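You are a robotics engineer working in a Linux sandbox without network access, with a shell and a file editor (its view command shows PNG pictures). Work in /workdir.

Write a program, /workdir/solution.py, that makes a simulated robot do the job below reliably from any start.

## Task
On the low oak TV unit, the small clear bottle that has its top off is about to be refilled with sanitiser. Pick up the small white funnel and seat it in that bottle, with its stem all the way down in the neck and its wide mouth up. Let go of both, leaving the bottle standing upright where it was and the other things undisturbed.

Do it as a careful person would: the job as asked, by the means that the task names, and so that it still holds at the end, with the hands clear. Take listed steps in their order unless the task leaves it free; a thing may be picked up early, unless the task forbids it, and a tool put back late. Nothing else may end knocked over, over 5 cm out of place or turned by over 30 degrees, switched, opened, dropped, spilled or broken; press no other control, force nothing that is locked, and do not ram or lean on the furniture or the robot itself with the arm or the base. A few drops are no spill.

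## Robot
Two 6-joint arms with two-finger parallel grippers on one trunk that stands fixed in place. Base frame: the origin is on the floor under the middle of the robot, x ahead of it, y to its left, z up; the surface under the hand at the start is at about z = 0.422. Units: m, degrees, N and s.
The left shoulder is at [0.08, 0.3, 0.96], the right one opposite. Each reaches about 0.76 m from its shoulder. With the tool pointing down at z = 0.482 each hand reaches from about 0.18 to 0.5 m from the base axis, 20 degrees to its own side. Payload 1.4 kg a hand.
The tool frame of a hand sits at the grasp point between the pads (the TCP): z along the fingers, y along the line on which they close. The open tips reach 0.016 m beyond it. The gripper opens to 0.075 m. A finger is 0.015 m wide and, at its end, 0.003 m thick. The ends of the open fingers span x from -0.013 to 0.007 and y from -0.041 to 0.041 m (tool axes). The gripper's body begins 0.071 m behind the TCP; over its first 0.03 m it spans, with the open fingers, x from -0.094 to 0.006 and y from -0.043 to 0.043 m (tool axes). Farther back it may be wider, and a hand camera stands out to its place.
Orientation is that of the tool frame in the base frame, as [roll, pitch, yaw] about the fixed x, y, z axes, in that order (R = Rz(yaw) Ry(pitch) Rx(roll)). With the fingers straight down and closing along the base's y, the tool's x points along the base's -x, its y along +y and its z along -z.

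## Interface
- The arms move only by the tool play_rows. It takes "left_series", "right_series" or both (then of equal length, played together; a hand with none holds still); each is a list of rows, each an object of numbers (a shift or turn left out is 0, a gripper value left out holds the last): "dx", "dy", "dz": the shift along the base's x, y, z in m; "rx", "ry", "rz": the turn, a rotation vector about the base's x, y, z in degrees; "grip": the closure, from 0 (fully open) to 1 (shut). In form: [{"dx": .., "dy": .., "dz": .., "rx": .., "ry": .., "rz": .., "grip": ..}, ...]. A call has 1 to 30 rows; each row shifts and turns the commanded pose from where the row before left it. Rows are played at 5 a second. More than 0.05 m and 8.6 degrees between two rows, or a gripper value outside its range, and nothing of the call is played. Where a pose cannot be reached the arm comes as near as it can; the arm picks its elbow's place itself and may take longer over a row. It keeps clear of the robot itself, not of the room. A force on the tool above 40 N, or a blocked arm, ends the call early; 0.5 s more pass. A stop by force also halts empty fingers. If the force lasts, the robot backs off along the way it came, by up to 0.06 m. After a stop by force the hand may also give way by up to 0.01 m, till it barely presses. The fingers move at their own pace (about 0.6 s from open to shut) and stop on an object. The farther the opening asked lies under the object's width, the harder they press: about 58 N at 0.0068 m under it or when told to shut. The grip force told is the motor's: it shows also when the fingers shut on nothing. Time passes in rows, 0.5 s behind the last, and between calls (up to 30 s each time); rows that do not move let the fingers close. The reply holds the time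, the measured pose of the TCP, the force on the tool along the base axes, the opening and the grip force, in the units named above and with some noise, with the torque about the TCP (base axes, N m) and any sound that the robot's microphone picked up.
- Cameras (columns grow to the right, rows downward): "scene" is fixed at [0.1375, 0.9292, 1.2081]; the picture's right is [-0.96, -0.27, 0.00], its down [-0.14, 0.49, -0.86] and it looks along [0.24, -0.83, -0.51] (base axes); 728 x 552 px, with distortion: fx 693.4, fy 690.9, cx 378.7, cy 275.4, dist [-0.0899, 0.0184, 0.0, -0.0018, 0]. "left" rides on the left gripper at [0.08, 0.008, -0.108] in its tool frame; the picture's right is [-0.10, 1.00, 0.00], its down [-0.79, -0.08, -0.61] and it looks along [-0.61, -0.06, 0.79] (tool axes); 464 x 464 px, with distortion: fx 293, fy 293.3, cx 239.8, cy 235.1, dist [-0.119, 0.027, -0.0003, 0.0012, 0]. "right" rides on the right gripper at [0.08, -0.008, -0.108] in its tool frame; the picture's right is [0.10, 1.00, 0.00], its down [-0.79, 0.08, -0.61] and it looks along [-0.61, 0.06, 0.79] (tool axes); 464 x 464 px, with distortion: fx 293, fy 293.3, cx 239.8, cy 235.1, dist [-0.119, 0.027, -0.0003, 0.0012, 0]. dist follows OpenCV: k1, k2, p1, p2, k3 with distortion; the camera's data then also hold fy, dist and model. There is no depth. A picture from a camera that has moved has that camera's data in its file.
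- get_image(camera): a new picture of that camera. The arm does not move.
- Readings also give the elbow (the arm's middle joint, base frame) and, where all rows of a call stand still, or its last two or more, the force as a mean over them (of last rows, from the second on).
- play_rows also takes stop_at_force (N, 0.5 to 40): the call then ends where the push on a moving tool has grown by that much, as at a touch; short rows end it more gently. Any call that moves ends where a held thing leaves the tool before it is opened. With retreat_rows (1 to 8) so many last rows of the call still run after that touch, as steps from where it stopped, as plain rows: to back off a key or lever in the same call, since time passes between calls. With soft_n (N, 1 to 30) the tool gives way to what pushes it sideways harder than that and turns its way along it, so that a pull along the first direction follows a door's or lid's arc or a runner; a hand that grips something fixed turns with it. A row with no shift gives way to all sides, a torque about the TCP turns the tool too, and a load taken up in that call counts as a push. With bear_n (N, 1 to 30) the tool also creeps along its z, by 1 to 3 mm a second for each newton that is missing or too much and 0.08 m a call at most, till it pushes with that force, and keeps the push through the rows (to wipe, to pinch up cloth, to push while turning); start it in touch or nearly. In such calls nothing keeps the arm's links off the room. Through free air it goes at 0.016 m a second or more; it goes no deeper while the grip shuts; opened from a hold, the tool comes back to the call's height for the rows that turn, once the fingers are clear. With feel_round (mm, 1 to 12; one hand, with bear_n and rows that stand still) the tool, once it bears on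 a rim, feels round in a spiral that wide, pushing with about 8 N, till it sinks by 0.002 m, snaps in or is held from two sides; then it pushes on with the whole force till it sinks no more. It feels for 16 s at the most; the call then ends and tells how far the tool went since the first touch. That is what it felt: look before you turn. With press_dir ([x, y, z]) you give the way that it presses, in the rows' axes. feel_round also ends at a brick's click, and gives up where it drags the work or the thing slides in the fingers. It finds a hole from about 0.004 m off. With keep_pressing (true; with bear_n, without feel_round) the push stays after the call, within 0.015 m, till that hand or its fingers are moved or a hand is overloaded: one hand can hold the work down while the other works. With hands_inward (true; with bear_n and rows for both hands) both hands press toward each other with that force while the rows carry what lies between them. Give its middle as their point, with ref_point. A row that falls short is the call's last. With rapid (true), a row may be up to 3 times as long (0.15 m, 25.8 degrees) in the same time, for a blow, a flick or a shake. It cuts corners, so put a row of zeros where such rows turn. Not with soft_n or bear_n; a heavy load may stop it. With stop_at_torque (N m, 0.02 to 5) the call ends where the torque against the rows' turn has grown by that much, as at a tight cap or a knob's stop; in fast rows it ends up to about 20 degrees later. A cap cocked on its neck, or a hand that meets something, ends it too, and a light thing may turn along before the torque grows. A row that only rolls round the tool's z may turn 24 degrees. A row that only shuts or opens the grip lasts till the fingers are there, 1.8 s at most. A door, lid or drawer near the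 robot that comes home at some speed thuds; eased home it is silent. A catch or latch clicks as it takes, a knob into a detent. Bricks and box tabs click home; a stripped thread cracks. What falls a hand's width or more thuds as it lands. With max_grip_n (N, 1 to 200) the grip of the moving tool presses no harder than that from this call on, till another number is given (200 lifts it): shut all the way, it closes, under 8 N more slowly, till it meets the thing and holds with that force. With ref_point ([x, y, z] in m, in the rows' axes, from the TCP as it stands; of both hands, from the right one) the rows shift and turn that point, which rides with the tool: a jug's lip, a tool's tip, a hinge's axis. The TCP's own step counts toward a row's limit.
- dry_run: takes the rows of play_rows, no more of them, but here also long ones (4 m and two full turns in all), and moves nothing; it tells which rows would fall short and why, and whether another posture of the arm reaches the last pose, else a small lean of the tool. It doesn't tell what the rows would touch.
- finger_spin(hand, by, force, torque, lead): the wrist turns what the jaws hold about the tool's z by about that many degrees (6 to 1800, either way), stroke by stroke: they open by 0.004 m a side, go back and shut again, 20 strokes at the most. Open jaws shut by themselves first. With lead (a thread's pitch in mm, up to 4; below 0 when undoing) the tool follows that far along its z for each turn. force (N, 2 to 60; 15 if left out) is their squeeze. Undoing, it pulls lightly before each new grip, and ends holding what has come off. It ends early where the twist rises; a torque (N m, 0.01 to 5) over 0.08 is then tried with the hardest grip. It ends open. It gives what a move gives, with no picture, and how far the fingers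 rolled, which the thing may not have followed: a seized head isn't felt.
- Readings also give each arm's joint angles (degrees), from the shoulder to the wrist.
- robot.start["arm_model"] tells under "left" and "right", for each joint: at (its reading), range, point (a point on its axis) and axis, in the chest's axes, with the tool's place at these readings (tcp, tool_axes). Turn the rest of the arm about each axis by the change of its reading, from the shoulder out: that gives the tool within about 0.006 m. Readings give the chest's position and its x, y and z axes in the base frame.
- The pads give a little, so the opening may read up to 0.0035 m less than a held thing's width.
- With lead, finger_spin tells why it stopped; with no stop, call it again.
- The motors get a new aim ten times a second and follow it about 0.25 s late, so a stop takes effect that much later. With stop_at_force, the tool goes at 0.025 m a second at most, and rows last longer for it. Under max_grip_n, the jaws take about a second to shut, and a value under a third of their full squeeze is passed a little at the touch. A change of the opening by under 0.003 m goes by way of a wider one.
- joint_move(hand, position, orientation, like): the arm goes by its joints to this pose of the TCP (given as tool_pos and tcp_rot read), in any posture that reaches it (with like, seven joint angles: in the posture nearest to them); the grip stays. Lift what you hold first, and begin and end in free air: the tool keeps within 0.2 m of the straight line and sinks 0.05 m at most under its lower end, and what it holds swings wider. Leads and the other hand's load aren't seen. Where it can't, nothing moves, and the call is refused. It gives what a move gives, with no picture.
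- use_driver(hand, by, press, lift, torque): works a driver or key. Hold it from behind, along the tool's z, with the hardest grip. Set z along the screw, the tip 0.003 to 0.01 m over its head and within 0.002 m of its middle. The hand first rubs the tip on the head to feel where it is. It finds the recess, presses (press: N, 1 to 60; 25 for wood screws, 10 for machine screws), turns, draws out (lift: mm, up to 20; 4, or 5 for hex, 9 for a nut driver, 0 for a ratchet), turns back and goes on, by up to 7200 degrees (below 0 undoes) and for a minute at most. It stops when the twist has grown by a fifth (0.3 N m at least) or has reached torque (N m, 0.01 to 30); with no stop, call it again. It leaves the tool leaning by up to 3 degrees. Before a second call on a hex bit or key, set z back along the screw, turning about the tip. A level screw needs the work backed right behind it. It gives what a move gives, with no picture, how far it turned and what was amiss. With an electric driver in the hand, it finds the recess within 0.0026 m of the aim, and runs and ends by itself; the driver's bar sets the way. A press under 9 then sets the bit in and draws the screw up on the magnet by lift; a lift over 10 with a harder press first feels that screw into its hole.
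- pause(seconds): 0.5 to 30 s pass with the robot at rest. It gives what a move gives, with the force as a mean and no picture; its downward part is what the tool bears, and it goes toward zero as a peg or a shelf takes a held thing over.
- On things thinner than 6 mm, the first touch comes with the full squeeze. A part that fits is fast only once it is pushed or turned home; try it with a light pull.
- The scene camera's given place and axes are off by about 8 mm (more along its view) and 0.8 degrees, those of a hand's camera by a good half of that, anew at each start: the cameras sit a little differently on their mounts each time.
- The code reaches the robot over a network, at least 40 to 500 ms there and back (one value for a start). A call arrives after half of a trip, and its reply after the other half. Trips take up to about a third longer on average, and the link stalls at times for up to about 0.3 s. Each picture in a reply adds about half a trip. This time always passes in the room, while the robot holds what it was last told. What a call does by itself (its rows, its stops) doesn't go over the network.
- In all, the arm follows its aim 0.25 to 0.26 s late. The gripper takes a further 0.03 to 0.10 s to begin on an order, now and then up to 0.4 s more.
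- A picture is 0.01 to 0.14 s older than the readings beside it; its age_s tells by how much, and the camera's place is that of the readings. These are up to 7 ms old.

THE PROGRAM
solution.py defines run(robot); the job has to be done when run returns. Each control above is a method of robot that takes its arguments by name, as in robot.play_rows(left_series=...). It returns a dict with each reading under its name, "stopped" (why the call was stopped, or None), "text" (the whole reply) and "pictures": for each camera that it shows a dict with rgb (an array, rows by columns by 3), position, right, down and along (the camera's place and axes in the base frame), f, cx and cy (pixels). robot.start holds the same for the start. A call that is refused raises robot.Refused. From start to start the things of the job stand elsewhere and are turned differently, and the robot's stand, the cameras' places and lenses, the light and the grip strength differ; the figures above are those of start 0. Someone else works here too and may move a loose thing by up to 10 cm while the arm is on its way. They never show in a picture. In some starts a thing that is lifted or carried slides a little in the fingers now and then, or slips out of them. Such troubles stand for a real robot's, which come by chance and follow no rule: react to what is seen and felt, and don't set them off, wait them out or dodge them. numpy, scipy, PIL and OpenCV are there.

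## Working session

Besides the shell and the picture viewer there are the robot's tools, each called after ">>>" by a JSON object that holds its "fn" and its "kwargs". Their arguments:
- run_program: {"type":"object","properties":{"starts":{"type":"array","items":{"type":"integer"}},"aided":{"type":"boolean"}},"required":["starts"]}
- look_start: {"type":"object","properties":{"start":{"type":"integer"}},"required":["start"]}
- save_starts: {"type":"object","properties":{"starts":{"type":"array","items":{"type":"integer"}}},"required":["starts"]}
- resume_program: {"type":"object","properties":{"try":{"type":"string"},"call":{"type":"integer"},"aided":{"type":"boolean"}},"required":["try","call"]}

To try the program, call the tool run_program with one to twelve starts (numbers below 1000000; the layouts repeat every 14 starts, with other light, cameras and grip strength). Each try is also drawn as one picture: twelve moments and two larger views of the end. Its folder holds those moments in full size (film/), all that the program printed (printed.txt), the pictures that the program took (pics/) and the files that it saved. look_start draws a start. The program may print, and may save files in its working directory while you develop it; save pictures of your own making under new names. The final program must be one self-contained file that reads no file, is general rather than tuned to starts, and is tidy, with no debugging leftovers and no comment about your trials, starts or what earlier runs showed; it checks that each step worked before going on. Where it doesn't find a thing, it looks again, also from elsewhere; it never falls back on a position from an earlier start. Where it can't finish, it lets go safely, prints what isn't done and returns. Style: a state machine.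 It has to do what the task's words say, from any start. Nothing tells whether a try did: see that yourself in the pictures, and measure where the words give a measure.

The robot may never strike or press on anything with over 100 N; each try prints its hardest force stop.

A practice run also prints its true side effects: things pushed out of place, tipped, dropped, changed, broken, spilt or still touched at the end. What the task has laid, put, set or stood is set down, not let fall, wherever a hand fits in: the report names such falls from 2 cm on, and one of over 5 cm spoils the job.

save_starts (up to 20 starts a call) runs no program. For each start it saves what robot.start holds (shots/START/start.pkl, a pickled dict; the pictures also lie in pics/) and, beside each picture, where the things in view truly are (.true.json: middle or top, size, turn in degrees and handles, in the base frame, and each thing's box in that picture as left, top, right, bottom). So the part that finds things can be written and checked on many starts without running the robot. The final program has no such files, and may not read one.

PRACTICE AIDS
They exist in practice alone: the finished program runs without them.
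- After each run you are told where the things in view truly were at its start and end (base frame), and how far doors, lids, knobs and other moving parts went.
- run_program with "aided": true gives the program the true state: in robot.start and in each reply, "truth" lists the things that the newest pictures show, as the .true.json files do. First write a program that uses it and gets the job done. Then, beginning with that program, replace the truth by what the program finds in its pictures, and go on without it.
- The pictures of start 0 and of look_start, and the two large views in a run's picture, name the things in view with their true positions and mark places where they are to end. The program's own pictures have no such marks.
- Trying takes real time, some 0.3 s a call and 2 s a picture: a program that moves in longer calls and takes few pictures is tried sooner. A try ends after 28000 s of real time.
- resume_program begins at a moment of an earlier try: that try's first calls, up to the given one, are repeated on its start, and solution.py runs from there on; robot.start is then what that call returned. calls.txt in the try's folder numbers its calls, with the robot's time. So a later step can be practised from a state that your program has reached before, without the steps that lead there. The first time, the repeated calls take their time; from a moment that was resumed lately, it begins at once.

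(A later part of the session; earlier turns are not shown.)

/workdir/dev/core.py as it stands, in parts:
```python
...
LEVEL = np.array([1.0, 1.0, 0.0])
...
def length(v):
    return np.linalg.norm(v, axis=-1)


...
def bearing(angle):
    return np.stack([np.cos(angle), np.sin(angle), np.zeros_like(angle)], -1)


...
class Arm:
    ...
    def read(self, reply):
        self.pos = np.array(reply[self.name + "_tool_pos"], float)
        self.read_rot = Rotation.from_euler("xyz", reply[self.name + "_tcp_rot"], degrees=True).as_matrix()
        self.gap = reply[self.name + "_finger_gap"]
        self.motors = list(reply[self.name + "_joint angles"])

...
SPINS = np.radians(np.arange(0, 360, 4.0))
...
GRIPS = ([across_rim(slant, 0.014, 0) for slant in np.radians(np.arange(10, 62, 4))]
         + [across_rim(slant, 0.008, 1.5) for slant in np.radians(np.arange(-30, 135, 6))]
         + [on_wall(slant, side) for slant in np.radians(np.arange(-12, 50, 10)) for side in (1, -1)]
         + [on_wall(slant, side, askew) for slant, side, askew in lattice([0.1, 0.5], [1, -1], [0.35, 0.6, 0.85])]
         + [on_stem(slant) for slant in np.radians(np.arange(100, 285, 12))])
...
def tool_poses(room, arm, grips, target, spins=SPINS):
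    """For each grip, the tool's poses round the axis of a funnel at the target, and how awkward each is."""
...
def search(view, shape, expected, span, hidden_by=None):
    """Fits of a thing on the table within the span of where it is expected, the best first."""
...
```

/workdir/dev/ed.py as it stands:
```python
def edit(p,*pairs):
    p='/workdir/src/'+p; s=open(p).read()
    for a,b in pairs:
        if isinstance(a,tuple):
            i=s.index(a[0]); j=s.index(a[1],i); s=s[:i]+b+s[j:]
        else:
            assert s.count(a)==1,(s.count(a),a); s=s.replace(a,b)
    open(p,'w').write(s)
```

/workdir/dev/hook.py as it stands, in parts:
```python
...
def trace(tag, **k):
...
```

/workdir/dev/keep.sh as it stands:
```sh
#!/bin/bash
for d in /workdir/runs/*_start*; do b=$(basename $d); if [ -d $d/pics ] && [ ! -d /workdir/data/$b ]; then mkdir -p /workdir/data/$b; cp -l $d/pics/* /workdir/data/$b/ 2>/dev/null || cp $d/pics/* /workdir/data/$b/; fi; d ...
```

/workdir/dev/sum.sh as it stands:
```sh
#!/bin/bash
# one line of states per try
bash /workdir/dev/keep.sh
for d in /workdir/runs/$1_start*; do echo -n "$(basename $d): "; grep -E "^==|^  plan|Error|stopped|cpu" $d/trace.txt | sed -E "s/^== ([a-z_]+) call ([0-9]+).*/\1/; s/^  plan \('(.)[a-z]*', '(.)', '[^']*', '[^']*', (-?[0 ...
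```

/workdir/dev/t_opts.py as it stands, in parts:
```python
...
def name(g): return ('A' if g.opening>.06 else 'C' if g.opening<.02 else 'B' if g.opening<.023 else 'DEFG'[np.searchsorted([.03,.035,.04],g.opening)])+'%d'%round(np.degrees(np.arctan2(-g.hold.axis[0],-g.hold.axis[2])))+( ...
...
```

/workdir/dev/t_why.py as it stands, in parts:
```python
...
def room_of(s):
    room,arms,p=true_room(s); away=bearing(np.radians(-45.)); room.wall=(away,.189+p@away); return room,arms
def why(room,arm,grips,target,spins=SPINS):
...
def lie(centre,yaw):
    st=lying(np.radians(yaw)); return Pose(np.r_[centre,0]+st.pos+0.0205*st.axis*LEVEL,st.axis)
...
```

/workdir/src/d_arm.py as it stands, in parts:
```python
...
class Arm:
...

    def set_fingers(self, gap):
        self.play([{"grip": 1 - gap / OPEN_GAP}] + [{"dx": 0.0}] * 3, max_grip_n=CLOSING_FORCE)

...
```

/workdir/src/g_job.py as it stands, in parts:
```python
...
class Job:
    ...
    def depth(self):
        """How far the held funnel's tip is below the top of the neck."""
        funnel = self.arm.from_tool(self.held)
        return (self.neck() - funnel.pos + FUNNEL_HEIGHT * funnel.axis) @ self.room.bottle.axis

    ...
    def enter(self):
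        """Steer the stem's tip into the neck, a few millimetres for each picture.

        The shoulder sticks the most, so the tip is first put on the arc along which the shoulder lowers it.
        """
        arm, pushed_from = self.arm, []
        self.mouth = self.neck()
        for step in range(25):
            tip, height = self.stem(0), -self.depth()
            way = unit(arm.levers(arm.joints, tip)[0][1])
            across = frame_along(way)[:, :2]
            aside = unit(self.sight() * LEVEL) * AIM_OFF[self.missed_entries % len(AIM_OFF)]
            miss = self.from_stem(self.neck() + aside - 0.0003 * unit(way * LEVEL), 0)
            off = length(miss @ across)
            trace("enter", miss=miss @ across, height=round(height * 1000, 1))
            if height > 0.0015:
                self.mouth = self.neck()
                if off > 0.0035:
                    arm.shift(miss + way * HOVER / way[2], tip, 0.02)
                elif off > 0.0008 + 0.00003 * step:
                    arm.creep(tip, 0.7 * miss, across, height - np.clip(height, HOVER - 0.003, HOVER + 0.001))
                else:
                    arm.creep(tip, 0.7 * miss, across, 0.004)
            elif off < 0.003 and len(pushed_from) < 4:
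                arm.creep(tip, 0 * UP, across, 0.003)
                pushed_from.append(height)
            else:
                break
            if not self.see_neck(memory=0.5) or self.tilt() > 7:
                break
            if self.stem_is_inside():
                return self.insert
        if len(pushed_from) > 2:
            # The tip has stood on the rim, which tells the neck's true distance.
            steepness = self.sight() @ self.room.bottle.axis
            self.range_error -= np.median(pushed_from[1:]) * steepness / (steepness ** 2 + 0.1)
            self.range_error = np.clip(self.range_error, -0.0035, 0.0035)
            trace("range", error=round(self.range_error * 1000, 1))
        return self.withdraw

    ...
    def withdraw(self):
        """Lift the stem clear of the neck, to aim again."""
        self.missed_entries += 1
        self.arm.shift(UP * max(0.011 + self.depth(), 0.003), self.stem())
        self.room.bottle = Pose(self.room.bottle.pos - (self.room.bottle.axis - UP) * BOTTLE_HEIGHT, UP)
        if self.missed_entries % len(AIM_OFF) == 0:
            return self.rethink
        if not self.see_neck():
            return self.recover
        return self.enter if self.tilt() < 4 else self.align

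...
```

```bash
cd /workdir; bash dev/sum.sh 026; cat > dev/t_push.py <<'E'
import glob,re,sys
for f in sorted(glob.glob('/workdir/runs/0*/trace.txt')):
    run=f.split('/')[-2]
    if int(run[:3])<int(sys.argv[1]): continue
    blocks=re.split(r'^== ',open(f).read(),flags=re.M)
    for b,nxt in zip(blocks,blocks[1:]):
        if not b.startswith('enter'): continue
        out=[];lag=None;tb=0;off=None
        for l in b.split('\n'):
            m=re.search(r'lag \[(.*?)\]',l)
            if m: lag=float(m.group(1).split()[1])
            m=re.search(r'track B.*TF\[(-?\d+), (-?\d+), (\d+)\] t(\d+) TB\[(-?\d+), (-?\d+)\] t(\d+)',l)
            if m: tb=int(m.group(7)); tz=int(m.group(3)); tt=int(m.group(4))
            m=re.search(r'neck depth (\S+) .* tilt (\S+)',l)
            if m and float(m.group(1))>-1.5: out.append('%s/L%.1f/t%s%s'%(m.group(1),lag,m.group(2),'/B%d'%tb if tb else ''))
        print(run[:3],run[9:],' '.join(out),'->',nxt.split()[0])
E
python3 dev/t_push.py 20
```

```text
026_start56: survey choose (lA34>538) approach reach (lA30>538) grip carry align enter insert check finish cpu 45 t=130
026_start57: survey choose (lA42>538) approach reach (lA42>538) recover survey choose (lB38>538) approach reach (lB38>538) grip carry align enter insert check finish cpu 86 t=216
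026_start58: survey choose (lA38>469) approach reach (lA38>469) recover survey choose (lA102>444) approach reach (lA102>444) grip carry set_down survey choose (rB18>538) approach reach (rB18>538) grip carry align enter insert check finish cpu 170 t=416
026_start59: survey choose (rA42>538) approach reach (rA42>538) grip carry align enter insert check finish cpu 53 t=145
026_start60: survey choose (lA42>538) approach reach (lA42>538) grip carry align enter insert check finish cpu 46 t=114
026_start61: survey choose (rA38>538) approach reach (rA38>538) grip carry align enter insert check finish cpu 56 t=127
026_start62: survey choose (lA46>538) approach reach (lA46>538) grip carry align enter insert check finish cpu 58 t=129
026_start63: survey choose (lB28>538) approach reach (lA46>538) grip carry align enter insert check finish cpu 45 t=131
026_start64: survey choose (rA34>538) approach reach (rA34>538) grip carry align enter withdraw enter insert check finish cpu 56 t=137
026_start65: survey choose (lA42>538) approach reach (lA42>538) recover survey choose (lD6>469) approach reach (lD29>469) grip carry set_down survey choose (lA38>538) approach reach (lA38>538) grip carry align enter insert check finish cpu 129 t=313
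020 16 -1.0/L0.7/t0.8/B1 -0.9/L1.0/t1.4/B1 -1.0/L1.2/t2.2/B1 -0.8/L1.2/t3.5/B2 -0.3/L1.4/t5.5/B3 -> withdraw
020 16 -0.9/L0.7/t0.6 -0.6/L0.8/t0.4 -0.5/L1.0/t1.1/B1 -0.5/L1.3/t1.5/B1 -0.6/L1.5/t2.7/B2 -> withdraw
020 16 0.1/L0.6/t1.6 3.6/L0.6/t2.1 -> insert
020 22 -0.3/L0.8/t0.6 1.2/L1.0/t0.6 4.3/L1.0/t1.7/B1 -> insert
020 27 -1.4/L0.8/t0.5 2.6/L0.8/t0.4 2.5/L1.0/t0.5 6.1/L0.9/t1.7/B2 -> insert
020 39 -1.0/L1.3/t1.2 4.3/L1.1/t1.6/B2 -> insert
021 28 2.1/L0.7/t0.8 3.4/L0.7/t0.8 -> insert
021 29 -0.0/L0.5/t0.8 1.3/L0.6/t0.8 1.2/L1.0/t0.6 1.3/L1.2/t1.8 1.0/L1.4/t4.1 -> withdraw
021 29 -0.6/L0.5/t1.2 -0.4/L0.8/t0.9 0.1/L0.9/t1.1/B1 0.2/L1.1/t1.9/B2 0.2/L1.3/t2.8/B3 -> withdraw
021 29 -0.3/L0.8/t0.3 -0.2/L1.0/t0.7/B1 0.1/L1.2/t1.6/B2 0.2/L1.3/t2.7/B3 -0.0/L1.5/t4.8/B3 -> withdraw
021 29 -1.2/L0.5/t1.0 2.3/L0.6/t0.4 3.8/L0.8/t1.4/B2 -> insert
021 31 -1.0/L0.9/t0.7 1.2/L0.9/t0.8 1.3/L1.3/t0.7/B1 1.4/L1.3/t3.0/B3 1.1/L1.5/t3.7/B3 -> withdraw
021 31 1.2/L0.6/t2.9 3.6/L0.6/t4.8/B2 -> insert
021 32 2.1/L0.5/t1.4 4.9/L0.4/t2.4/B1 -> insert
021 33 0.9/L0.8/t0.7 3.6/L0.8/t1.7/B1 -> insert
021 34 1.8/L0.3/t0.9 2.8/L0.6/t0.7 4.8/L0.8/t3.3/B2 -> insert
021 35 1.8/L0.6/t0.9 3.2/L0.8/t1.9/B1 -> insert
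021 36 -1.4/L0.7/t0.6 0.3/L0.9/t0.7 0.7/L1.1/t0.9 0.3/L1.3/t4.4/B1 -0.4/L1.3/t14.2/B4 -> withdraw
021 36 -1.4/L-0.2/t6.4 -0.8/L0.2/t4.2 -> withdraw
021 36 -0.4/L0.5/t2.5 1.6/L0.8/t0.4 5.7/L0.7/t2.4/B2 -> insert
022 24 0.6/L0.6/t0.9 0.6/L0.8/t0.6 3.8/L0.7/t2.3/B1 -> insert
022 37 1.1/L0.7/t2.4 1.2/L1.0/t2.5 1.1/L1.1/t4.0 1.1/L1.2/t9.7/B2 -> withdraw
022 37 1.9/L0.4/t2.0 3.6/L0.6/t2.4 -> insert
023 32 -0.2/L0.4/t1.9 0.1/L0.6/t1.9 3.5/L0.6/t0.8/B1 -> insert
023 35 -0.7/L-0.3/t0.4 -> withdraw
023 35 0.7/L-0.3/t4.5/B3 1.1/L0.3/t3.9/B2 1.3/L0.6/t4.0/B2 1.5/L1.0/t3.8/B2 3.9/L0.9/t6.5/B4 -> insert
025 42 0.5/L0.7/t0.1 4.6/L0.5/t0.8 -> insert
025 44 -1.3/L0.1/t0.3 1.9/L0.1/t0.2 3.0/L0.4/t1.2/B1 8.0/L0.3/t5.4/B4 -> insert
025 46 1.0/L0.6/t0.7 1.4/L0.8/t0.8 1.3/L1.1/t1.2 1.2/L1.2/t3.8 -0.3/L0.6/t19.2/B12 -> withdraw
025 46 -1.3/L-1.1/t1.1 1.3/L0.2/t2.5/B1 1.5/L0.5/t2.2/B1 4.7/L0.5/t3.0/B2 -> insert
025 49 1.8/L0.6/t1.0 5.1/L0.4/t4.2/B2 -> insert
025 51 -0.7/L0.5/t0.7 2.2/L0.5/t1.4 5.9/L0.3/t5.0/B3 -> insert
025 52 0.9/L0.2/t1.2 2.5/L0.4/t2.3/B1 4.5/L0.6/t3.4/B2 -> insert
025 53 -0.8/L0.7/t0.7 -0.0/L1.2/t0.8 3.6/L1.0/t0.2/B1 -> insert
025 55 1.5/L0.8/t0.7 3.8/L0.8/t1.7/B1 -> insert
026 56 4.4/L0.8/t2.4/B2 -> insert
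026 57 -0.5/L0.4/t0.3 2.1/L0.5/t1.2 5.8/L0.3/t4.4/B3 -> insert
026 58 2.0/L1.1/t0.5 6.0/L1.0/t2.7/B2 -> insert
026 59 1.6/L0.6/t0.2 3.4/L0.7/t1.1/B1 -> insert
026 60 3.2/L0.5/t3.7/B2 -> insert
026 61 0.6/L0.7/t0.3 2.4/L0.8/t1.1/B1 7.0/L0.4/t5.0/B4 -> insert
026 62 2.3/L0.5/t1.2 5.2/L0.8/t3.9/B3 -> insert
026 63 0.5/L0.7/t1.0 3.6/L0.8/t2.5/B1 -> insert
026 64 0.3/L0.6/t0.4 0.3/L0.9/t1.0/B1 0.2/L1.1/t0.2 0.3/L1.4/t0.5/B1 0.2/L1.7/t2.6/B1 -> withdraw
026 64 1.4/L1.0/t2.5 4.6/L0.9/t4.5/B2 -> insert
026 65 2.0/L0.6/t3.4/B1 5.0/L0.6/t5.9/B3 -> insert
```

```bash
cd /workdir; grep -h -A1 '== withdraw' runs/02[0-6]*/trace.txt | grep follow | cut -c1-150; for s in 57 58 65; do grep -h -E "room F" runs/026_start$s/trace.txt | sed 's/ B .*TF/ TF/' ; done
```

```text
  follow move [0.3 0.2 11.0] miss [-5.7 -0.9 -7.2] jm [0.2 0.8 -0.5 0.8 -0.1 -0.1] lag [-0.0 -1.6 0.8 -0.3 -0.2 0.1]
  follow move [0.3 0.2 11.0] miss [-4.2 -1.0 -6.1] jm [0.1 1.0 -1.1 1.2 -0.1 0.1] lag [0.1 -1.8 1.4 -0.7 -0.2 0.1]
  follow move [-0.0 0.0 11.1] miss [-4.2 5.6 -3.0] jm [0.1 0.0 0.7 0.3 -0.0 0.1] lag [0.0 -0.8 -0.4 0.1 -0.0 0.0]
  follow move [-0.0 0.0 11.1] miss [-3.0 3.8 -4.1] jm [0.0 0.3 0.1 0.6 0.0 0.0] lag [-0.1 -1.1 0.2 -0.1 -0.2 0.0]
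  follow move [-0.0 0.0 10.9] miss [-1.7 1.3 -2.5] jm [-0.1 0.2 -0.2 0.6 0.0 0.0] lag [-0.0 -1.0 0.5 -0.1 -0.3 -0.1]
  follow move [-0.1 -0.0 11.1] miss [-4.1 2.2 -1.3] jm [-0.2 -0.1 0.5 0.2 0.3 -0.1] lag [0.1 -0.7 -0.2 0.2 -0.0 0.1]
  follow move [0.2 0.0 10.4] miss [-5.3 -1.6 -5.4] jm [-0.0 0.4 0.4 -0.1 0.1 0.1] lag [-0.1 -1.2 -0.1 0.5 0.1 -0.3]
  follow move [0.2 -0.0 10.2] miss [-4.2 -1.3 -5.0] jm [-0.0 0.5 0.1 0.1 0.1 -0.0] lag [-0.1 -1.3 0.3 0.4 0.2 -0.3]
  follow move [-0.0 0.0 11.2] miss [-2.7 2.5 -4.2] jm [0.1 0.6 -0.1 0.1 0.0 -0.0] lag [-0.1 -1.4 0.4 0.3 0.1 -0.1]
  follow move [0.1 0.0 10.3] miss [-2.7 2.1 -1.0] jm [0.1 -0.2 0.8 -0.4 0.0 -0.1] lag [0.1 -0.6 -0.5 0.9 -0.3 0.3]
  follow move [0.0 0.0 9.7] miss [-2.7 3.3 -5.7] jm [0.1 0.7 -0.4 0.7 0.0 0.1] lag [-0.1 -1.5 0.7 -0.2 -0.2 0.2]
  follow move [0.2 0.0 11.0] miss [-6.7 -2.3 -5.7] jm [-0.0 0.3 0.5 0.2 0.0 0.1] lag [0.0 -1.1 -0.2 0.2 0.3 -0.1]
  room F [472.9 56.8 469.5][0.0 0.0] TF[474, 52, 445] t0 TB[354, -67] t0
  room F [421.5 30.0 444.2]<yaw 45 tilt 67> TF[407, 5, 435] t67 TB[354, -67] t0
  room F [524.7 128.7 469.5][0.0 0.0] TF[530, 112, 445] t0 TB[621, -85] t0
  room F [517.4 41.6 444.2]<yaw 12 tilt 67> TF[497, 41, 435] t67 TB[621, -85] t0
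  room F [444.8 29.8 444.2]<yaw -124 tilt 67> TF[454, 50, 435] t67 TB[621, -85] t0
  room F [568.4 157.7 469.5][0.0 0.0] TF[560, 160, 445] t0 TB[477, 87] t0
  room F [576.0 110.0 444.2]<yaw 72 tilt 67> TF[564, 91, 435] t67 TB[477, 87] t0
  room F [393.6 -18.7 469.5][0.0 0.0] TF[389, -16, 445] t0 TB[477, 87] t0
```

```bash
cd /workdir/dev; cp -r ../src old/src_ctx8a; python3 - <<'E'
from ed import edit
edit('g_job.py',
 ("arm, pushed_from = self.arm, []", "arm, pushed_from, on_rim = self.arm, [], False"),
 ("""            if height > 0.0015:
                self.mouth""", """            stalled = len(pushed_from) > 1 and pushed_from[-2] - height < 0.0009
            on_rim = len(pushed_from) > 3 or (stalled and arm.bears_down())
            if on_rim:
                break
            if height > 0.0015:
                self.mouth"""),
 ("elif off < 0.003 and len(pushed_from) < 4:", "elif off < 0.003:"),
 ("if len(pushed_from) > 2:\n", "if on_rim or len(pushed_from) > 2:\n"),
 ("max(0.011 + self.depth(), 0.003)", "max(0.014 + self.depth(), 0.003)"))
edit('d_arm.py',
 ("    def set_fingers(self, gap):", '''    def bears_down(self):
        """Whether the shoulder is aimed farther down than its friction explains."""
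        return (self.aim - self.joints)[1] > 1.2 * self.LAG[1]

    def set_fingers(self, gap):'''))
E
python3 build.py hook.py; cat > t_moves.py <<'E'
import glob,re,numpy as np
for f in sorted(glob.glob('/workdir/runs/0*/trace.txt')):
    t=open(f).read(); head=t.split('shut gap')[0]
    m=re.findall(r'TF\[(-?\d+), (-?\d+), (\d+)\] t(\d+)',head)
    if not m: continue
    a=np.array(m,float)
    if np.hypot(*(a[-1,:2]-a[0,:2]))>20:
        y=re.findall(r'room F \S+ \S+ \S+<yaw (-?\d+)',head)
        d=a[-1,:2]-a[0,:2]; s=int(f.split('start')[1].split('/')[0])
        print(f.split('/')[-2],s%14,a[0,:2],a[-1],'d %.0f dir %.0f'%(np.hypot(*d),np.degrees(np.arctan2(d[1],d[0]))),y[-1:], 'shut' if 'shut gap' in t else 'NOGRIP')
E
python3 t_moves.py
```

```text
008_start13 13 [504.  22.] [480. -51. 435.  67.] d 77 dir -108 ['-13'] shut
008_start2 2 [530. 112.] [470.  62. 435.  67.] d 78 dir -140 ['123'] shut
010_start16 2 [530. 112.] [600. 139. 435.  67.] d 75 dir 21 ['-153'] shut
010_start8 8 [423. -23.] [367. -72. 435.  67.] d 74 dir -139 ['120'] shut
011_start26 12 [412.  25.] [409. -42. 435.  67.] d 67 dir -93 ['90'] shut
014_start6 6 [473.  64.] [521.  29. 435.  67.] d 59 dir -36 ['168'] shut
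015_start17 3 [511. -25.] [435. -14. 435.  67.] d 77 dir 172 ['37'] shut
015_start20 6 [473.  64.] [510.   6. 435.  67.] d 69 dir -57 ['111'] shut
015_start39 11 [426.  28.] [362. -39. 435.  67.] d 93 dir -134 ['120'] shut
020_start16 2 [530. 112.] [522.  51. 435.  67.] d 62 dir -97 ['93'] shut
020_start22 8 [423. -23.] [357. -79. 435.  67.] d 87 dir -140 ['114'] shut
021_start24 10 [545.  70.] [536. -22. 435.  67.] d 92 dir -96 ['85'] NOGRIP
021_start28 0 [536. 137.] [514.  43. 435.  67.] d 97 dir -103 ['165'] shut
021_start31 3 [511. -25.] [452. -84. 435.  67.] d 83 dir -135 ['90'] shut
021_start37 9 [560. 160.] [634. 186. 435.  67.] d 78 dir 19 ['-90'] NOGRIP
022_start24 10 [545.  70.] [493. -15. 435.  67.] d 100 dir -121 ['-30'] shut
023_start35 7 [602. 188.] [559.  96. 435.  67.] d 102 dir -115 ['156'] shut
026_start57 1 [474.  52.] [407.   5. 435.  67.] d 82 dir -145 ['45'] shut
026_start58 2 [530. 112.] [497.  41. 435.  67.] d 78 dir -115 ['12'] shut
026_start65 9 [560. 160.] [564.  91. 435.  67.] d 69 dir -87 ['72'] shut
```

```bash
cd /workdir/dev; cat > t_cov6.py <<'E'
from t_why import *
import pickle
def cases(per=25,seed=0):
    rng=np.random.default_rng(seed)
    for s in range(14):
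        room,arms=room_of(s); aw,w=room.wall; k=0; F0=room.funnel.pos*LEVEL
        while k<per:
            p=F0+bearing(rng.uniform(0,6.28))*rng.uniform(.058,.102)
            if p@aw<w-.31 or min(length((p-q)*LEVEL) for q in [t.top for t in room.posts]+[room.bottle.pos])<.055: continue
            k+=1; yield s,room,arms,p[:2],rng.uniform(0,360)
def best(room,arms,F):
    out=[]
    for a in arms:
        a.table_error=.004
        c=tool_poses(room,a,GRIPS,F,SPINS[::2])[2].min(1)+[g.cost for g in GRIPS]
        out.append((c.min(),a.name[0]+name(GRIPS[c.argmin()])))
    return min(out)
if __name__=='__main__':
    for s,c,yaw in((10,[.536,-.022],85),(9,[.634,.186],-90)):
        room,arms=room_of(s); print(best(room,arms,lie(c,yaw)))
    res=[]
    for s,room,arms,p,yaw in cases():
        b=best(room,arms,lie(p,yaw)); res.append((s,p,yaw,b))
        if not np.isfinite(b[0]):
            print(s,(p*1000).round(),round(yaw),'near %.0f'%(1000*min(length((np.r_[p,0]-q)*LEVEL) for q in [t.top for t in room.posts]+[room.bottle.pos])),'reach %.0f'%(1000*min(length(p-a.base[:2]) for a in arms)))
    from collections import Counter
    print(len(res),Counter(r[3][1][1] if np.isfinite(r[3][0]) else '-' for r in res))
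    pickle.dump(res,open('/tmp/cov6.pkl','wb'))
E
time python3 t_cov6.py
```

```text
(np.float64(7.894317185886013), 'lD6-')
(np.float64(32.75544198043022), 'lF29')
0 [629. 147.] 329 near 90 reach 589
0 [637. 135.] 247 near 79 reach 600
0 [523.  39.] 348 near 55 reach 531
0 [632. 146.] 353 near 89 reach 592
0 [598. 120.] 350 near 67 reach 568
0 [624. 153.] 6 near 96 reach 583
0 [623. 175.] 24 near 118 reach 577
1 [566.  56.] 352 near 57 reach 562
2 [600. 108.] 299 near 56 reach 573
2 [614. 150.] 296 near 93 reach 574
3 [545. -76.] 315 near 77 reach 534
3 [593. -46.] 185 near 55 reach 590
3 [ 554. -100.] 89 near 100 reach 533
3 [582. -56.] 278 near 59 reach 576
3 [456. -72.] 258 near 104 reach 457
3 [545. -86.] 55 near 86 reach 530
3 [494.  63.] 205 near 59 reach 494
3 [574. -71.] 146 near 71 reach 563
3 [563. -65.] 54 near 64 reach 555
4 [663. 201.] 170 near 149 reach 611
4 [657. 156.] 139 near 105 reach 614
4 [590. 120.] 338 near 71 reach 559
4 [654. 200.] 87 near 147 reach 602
4 [640. 236.] 290 near 180 reach 583
4 [636. 150.] 3 near 94 reach 595
4 [649. 179.] 281 near 124 reach 601
4 [649. 202.] 10 near 147 reach 597
4 [666. 237.] 310 near 185 reach 609
4 [651. 139.] 55 near 86 reach 612
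4 [641. 120.] 99 near 66 reach 608
4 [592. 113.] 354 near 64 reach 564
7 [644. 124.] 141 near 70 reach 610
7 [624. 114.] 15 near 57 reach 594
7 [637. 119.] 304 near 64 reach 605
7 [672. 247.] 7 near 197 reach 614
7 [686. 148.] 143 near 111 reach 644
7 [651. 127.] 45 near 76 reach 616
7 [658. 113.] 49 near 66 reach 627
7 [656. 128.] 268 near 78 reach 620
7 [651. 119.] 53 near 68 reach 618
7 [665. 195.] 93 near 144 reach 614
7 [651. 135.] 174 near 83 reach 614
7 [667. 240.] 35 near 188 reach 610
7 [661. 260.] 88 near 207 reach 602
7 [680. 220.] 53 near 172 reach 626
7 [691. 219.] 143 near 176 reach 637
7 [662. 120.] 72 near 74 reach 628
7 [658. 221.] 178 near 168 reach 604
7 [632. 121.] 249 near 65 reach 599
7 [691. 181.] 326 near 141 reach 642
7 [686. 195.] 35 near 152 reach 635
7 [672. 116.] 12 near 76 reach 639
7 [665. 258.] 247 near 206 reach 607
8 [ 478. -107.] 262 near 81 reach 461
9 [543.  95.] 334 near 66 reach 524
9 [628. 172.] 351 near 86 reach 582
9 [619. 162.] 356 near 80 reach 576
9 [624. 166.] 291 near 82 reach 580
9 [637. 188.] 10 near 99 reach 588
9 [648. 180.] 284 near 89 reach 601
9 [618. 147.] 293 near 68 reach 579
9 [620. 157.] 41 near 76 reach 578
9 [638. 202.] 325 near 112 reach 587
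9 [564.  96.] 313 near 70 reach 544
9 [650. 158.] 122 near 66 reach 607
9 [647. 176.] 39 near 85 reach 600
9 [643. 186.] 349 near 96 reach 594
9 [644. 196.] 82 near 105 reach 593
9 [642. 147.] 47 near 57 reach 602
10 [621.  72.] 156 near 86 reach 606
10 [641. 103.] 153 near 119 reach 614
10 [628. 119.] 285 near 133 reach 596
10 [627.  82.] 283 near 96 reach 608
10 [627.  55.] 146 near 70 reach 618
10 [600. 107.] 354 near 123 reach 574
10 [601.  56.] 28 near 73 reach 594
10 [556.  -1.] 329 near 68 reach 579
10 [605.  64.] 302 near 80 reach 594
10 [594.  38.] 353 near 60 reach 595
10 [612.  79.] 75 near 94 reach 595
10 [635. 115.] 206 near 130 reach 604
13 [579.  88.] 303 near 105 reach 560
13 [582.  87.] 8 near 101 reach 564
13 [549. -68.] 45 near 58 reach 541
13 [570.  85.] 343 near 110 reach 553
13 [567.  57.] 352 near 99 reach 562
13 [579.  62.] 323 near 90 reach 571
350 Counter({'A': 122, '-': 87, 'B': 71, 'D': 35, 'E': 13, 'F': 12, 'C': 10})
real	0m7.971s
user	0m7.768s
sys	0m0.259s
```

```bash
cd /workdir/dev; cat > t_why2.py <<'E'
from t_why import *
for s,c,yaw in((0,[.629,.147],329),(0,[.623,.175],24),(13,[.579,.088],303),(13,[.570,.085],343),(9,[.619,.162],356),(3,[.554,-.1],89),(8,[.478,-.107],262),(10,[.621,.072],156)):
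    room,arms=room_of(s); print(s,c,yaw)
    import io,contextlib
    out=io.StringIO()
    with contextlib.redirect_stdout(out):
        for a in arms: why(room,a,GRIPS,lie(c,yaw))
    L=sorted(out.getvalue().strip().split('\n'),key=lambda l:float(l.split('tot ')[1].split()[0]))
    print('\n'.join(L[:4]))
print(np.degrees(arms[0].limits).round(1), arms[0].links, arms[0].wrist, arms[0].base)
E
python3 t_why2.py
```

```text
0 [0.629, 0.147] 329
l C112+ 188 tot 21.9 {'table': 0.7, 'spare': 6.5, 'lim': 14.8} [-14. 128.   0.   7.  -4.  15.]
l C112+ 192 tot 22.1 {'table': 1.3, 'spare': 5.6, 'lim': 15.3} [-16. 129.   0.   5.   0.  15.]
l C112+ 184 tot 22.9 {'table': 0.1, 'spare': 8.5, 'lim': 14.3} [-13. 128.   0.   8.  -9.  14.]
l C112+ 196 tot 23.6 {'table': 2.0, 'spare': 5.8, 'lim': 15.8} [-17. 129.   0.   4.   5.  16.]
0 [0.623, 0.175] 24
l C112+ 164 tot 9.1 {'table': 2.0, 'lim': 7.1} [-15. 121.  19.  -5.  14. -33.]
l C112+ 160 tot 9.3 {'table': 2.7, 'lim': 6.6} [-14. 120.  22. -10.  10. -34.]
l C112+ 156 tot 10.4 {'table': 3.4, 'lim': 7.0} [-13. 120.  24. -14.   6. -34.]
l C112+ 168 tot 11.0 {'table': 1.3, 'spare': 0.7, 'lim': 9.0} [-17. 123.  13.   1.  18. -33.]
13 [0.579, 0.088] 303
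l C112+ 192 tot 3.7 {'table': 1.3, 'lim': 2.5} [-19. 116.  29.  -9. -16.  32.]
l C112+ 196 tot 4.2 {'table': 2.0, 'lim': 2.1} [-20. 116.  32. -14. -12.  32.]
l C112+ 188 tot 4.3 {'table': 0.7, 'lim': 3.6} [-17. 117.  25.  -3. -20.  32.]
l C112+ 200 tot 5.2 {'table': 2.7, 'lim': 2.4} [-21. 116.  34. -18.  -8.  32.]
13 [0.57, 0.085] 343
l C112+ 180 tot 0.0 {} [-24. 113.  35. -13.   5.  -5.]
l C112+ 176 tot 0.1 {'table': 0.1} [-23. 113.  35. -13.   0.  -6.]
l C112+ 184 tot 0.4 {'table': 0.1, 'lim': 0.3} [-26. 114.  34. -11.  10.  -5.]
l C112+ 172 tot 0.8 {'table': 0.7, 'lim': 0.1} [-21. 114.  35. -14.  -5.  -6.]
9 [0.619, 0.162] 356
l C112+ 176 tot 6.1 {'table': 0.1, 'lim': 6.0} [-15. 120.  19.  -3.   4.  -9.]
l C112+ 172 tot 6.6 {'table': 0.7, 'lim': 5.9} [-13. 119.  20.  -5.  -1.  -9.]
l C112+ 180 tot 6.9 {'lim': 6.9} [-16. 120.  17.  -1.   8.  -9.]
l C112+ 168 tot 7.8 {'table': 1.3, 'lim': 6.6} [-12. 120.  19.  -5.  -6. -10.]
3 [0.554, -0.1] 89
r E29 136 tot 10.4 {'lim': 7.4, 'gapb': 3.0} [  37.  121.   24.    6.  -30. -116.]
r E29 140 tot 11.2 {'lim': 4.2, 'limb': 1.3, 'gap': 2.7, 'gapb': 3.0} [  36.  118.   28.    8.  -27. -118.]
r E29 132 tot 14.6 {'lim': 11.6, 'gapb': 3.0} [  38.  125.   18.    6.  -33. -115.]
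r E6 120 tot 17.8 {'table': 0.3, 'gap': 14.5, 'gapb': 3.0} [ 34. 112.  38.  -8. -41.  45.]
8 [0.478, -0.107] 262
r F29 236 tot 3.0 {'gapb': 3.0} [ 36. 105.  66. -35. -35.  18.]
r F29 232 tot 3.0 {'gapb': 3.0} [ 35. 103.  65. -28. -33.  21.]
r F6 228 tot 3.0 {'gapb': 3.0} [ 35. 102.  65. -23. -31.  18.]
r F6 236 tot 3.0 {'gapb': 3.0} [ 37. 106.  67. -37. -33.  13.]
10 [0.621, 0.072] 156
l B8- 148 tot 5.9 {'lim': 5.9} [-23. 119.  15.   3.  14. -76.]
l B8- 152 tot 6.0 {'spare': 0.0, 'lim': 6.0} [-22. 119.  14.   4.  11. -79.]
l B8- 144 tot 6.1 {'lim': 6.1} [-24. 120.  15.   2.  16. -72.]
l B8+ 204 tot 6.4 {'spare': 0.4, 'lim': 6.1} [-22. 120.  14.   6. -12.  85.]
[[-173.   -88.   -11.8  -74.2  -88.  -118. ]
 [ 148.   118.   161.2  101.8   88.   118. ]] [0.  0.3 0.3 0.1] [-0.   0.  -0.2] [0.1 0.3 1. ]
```

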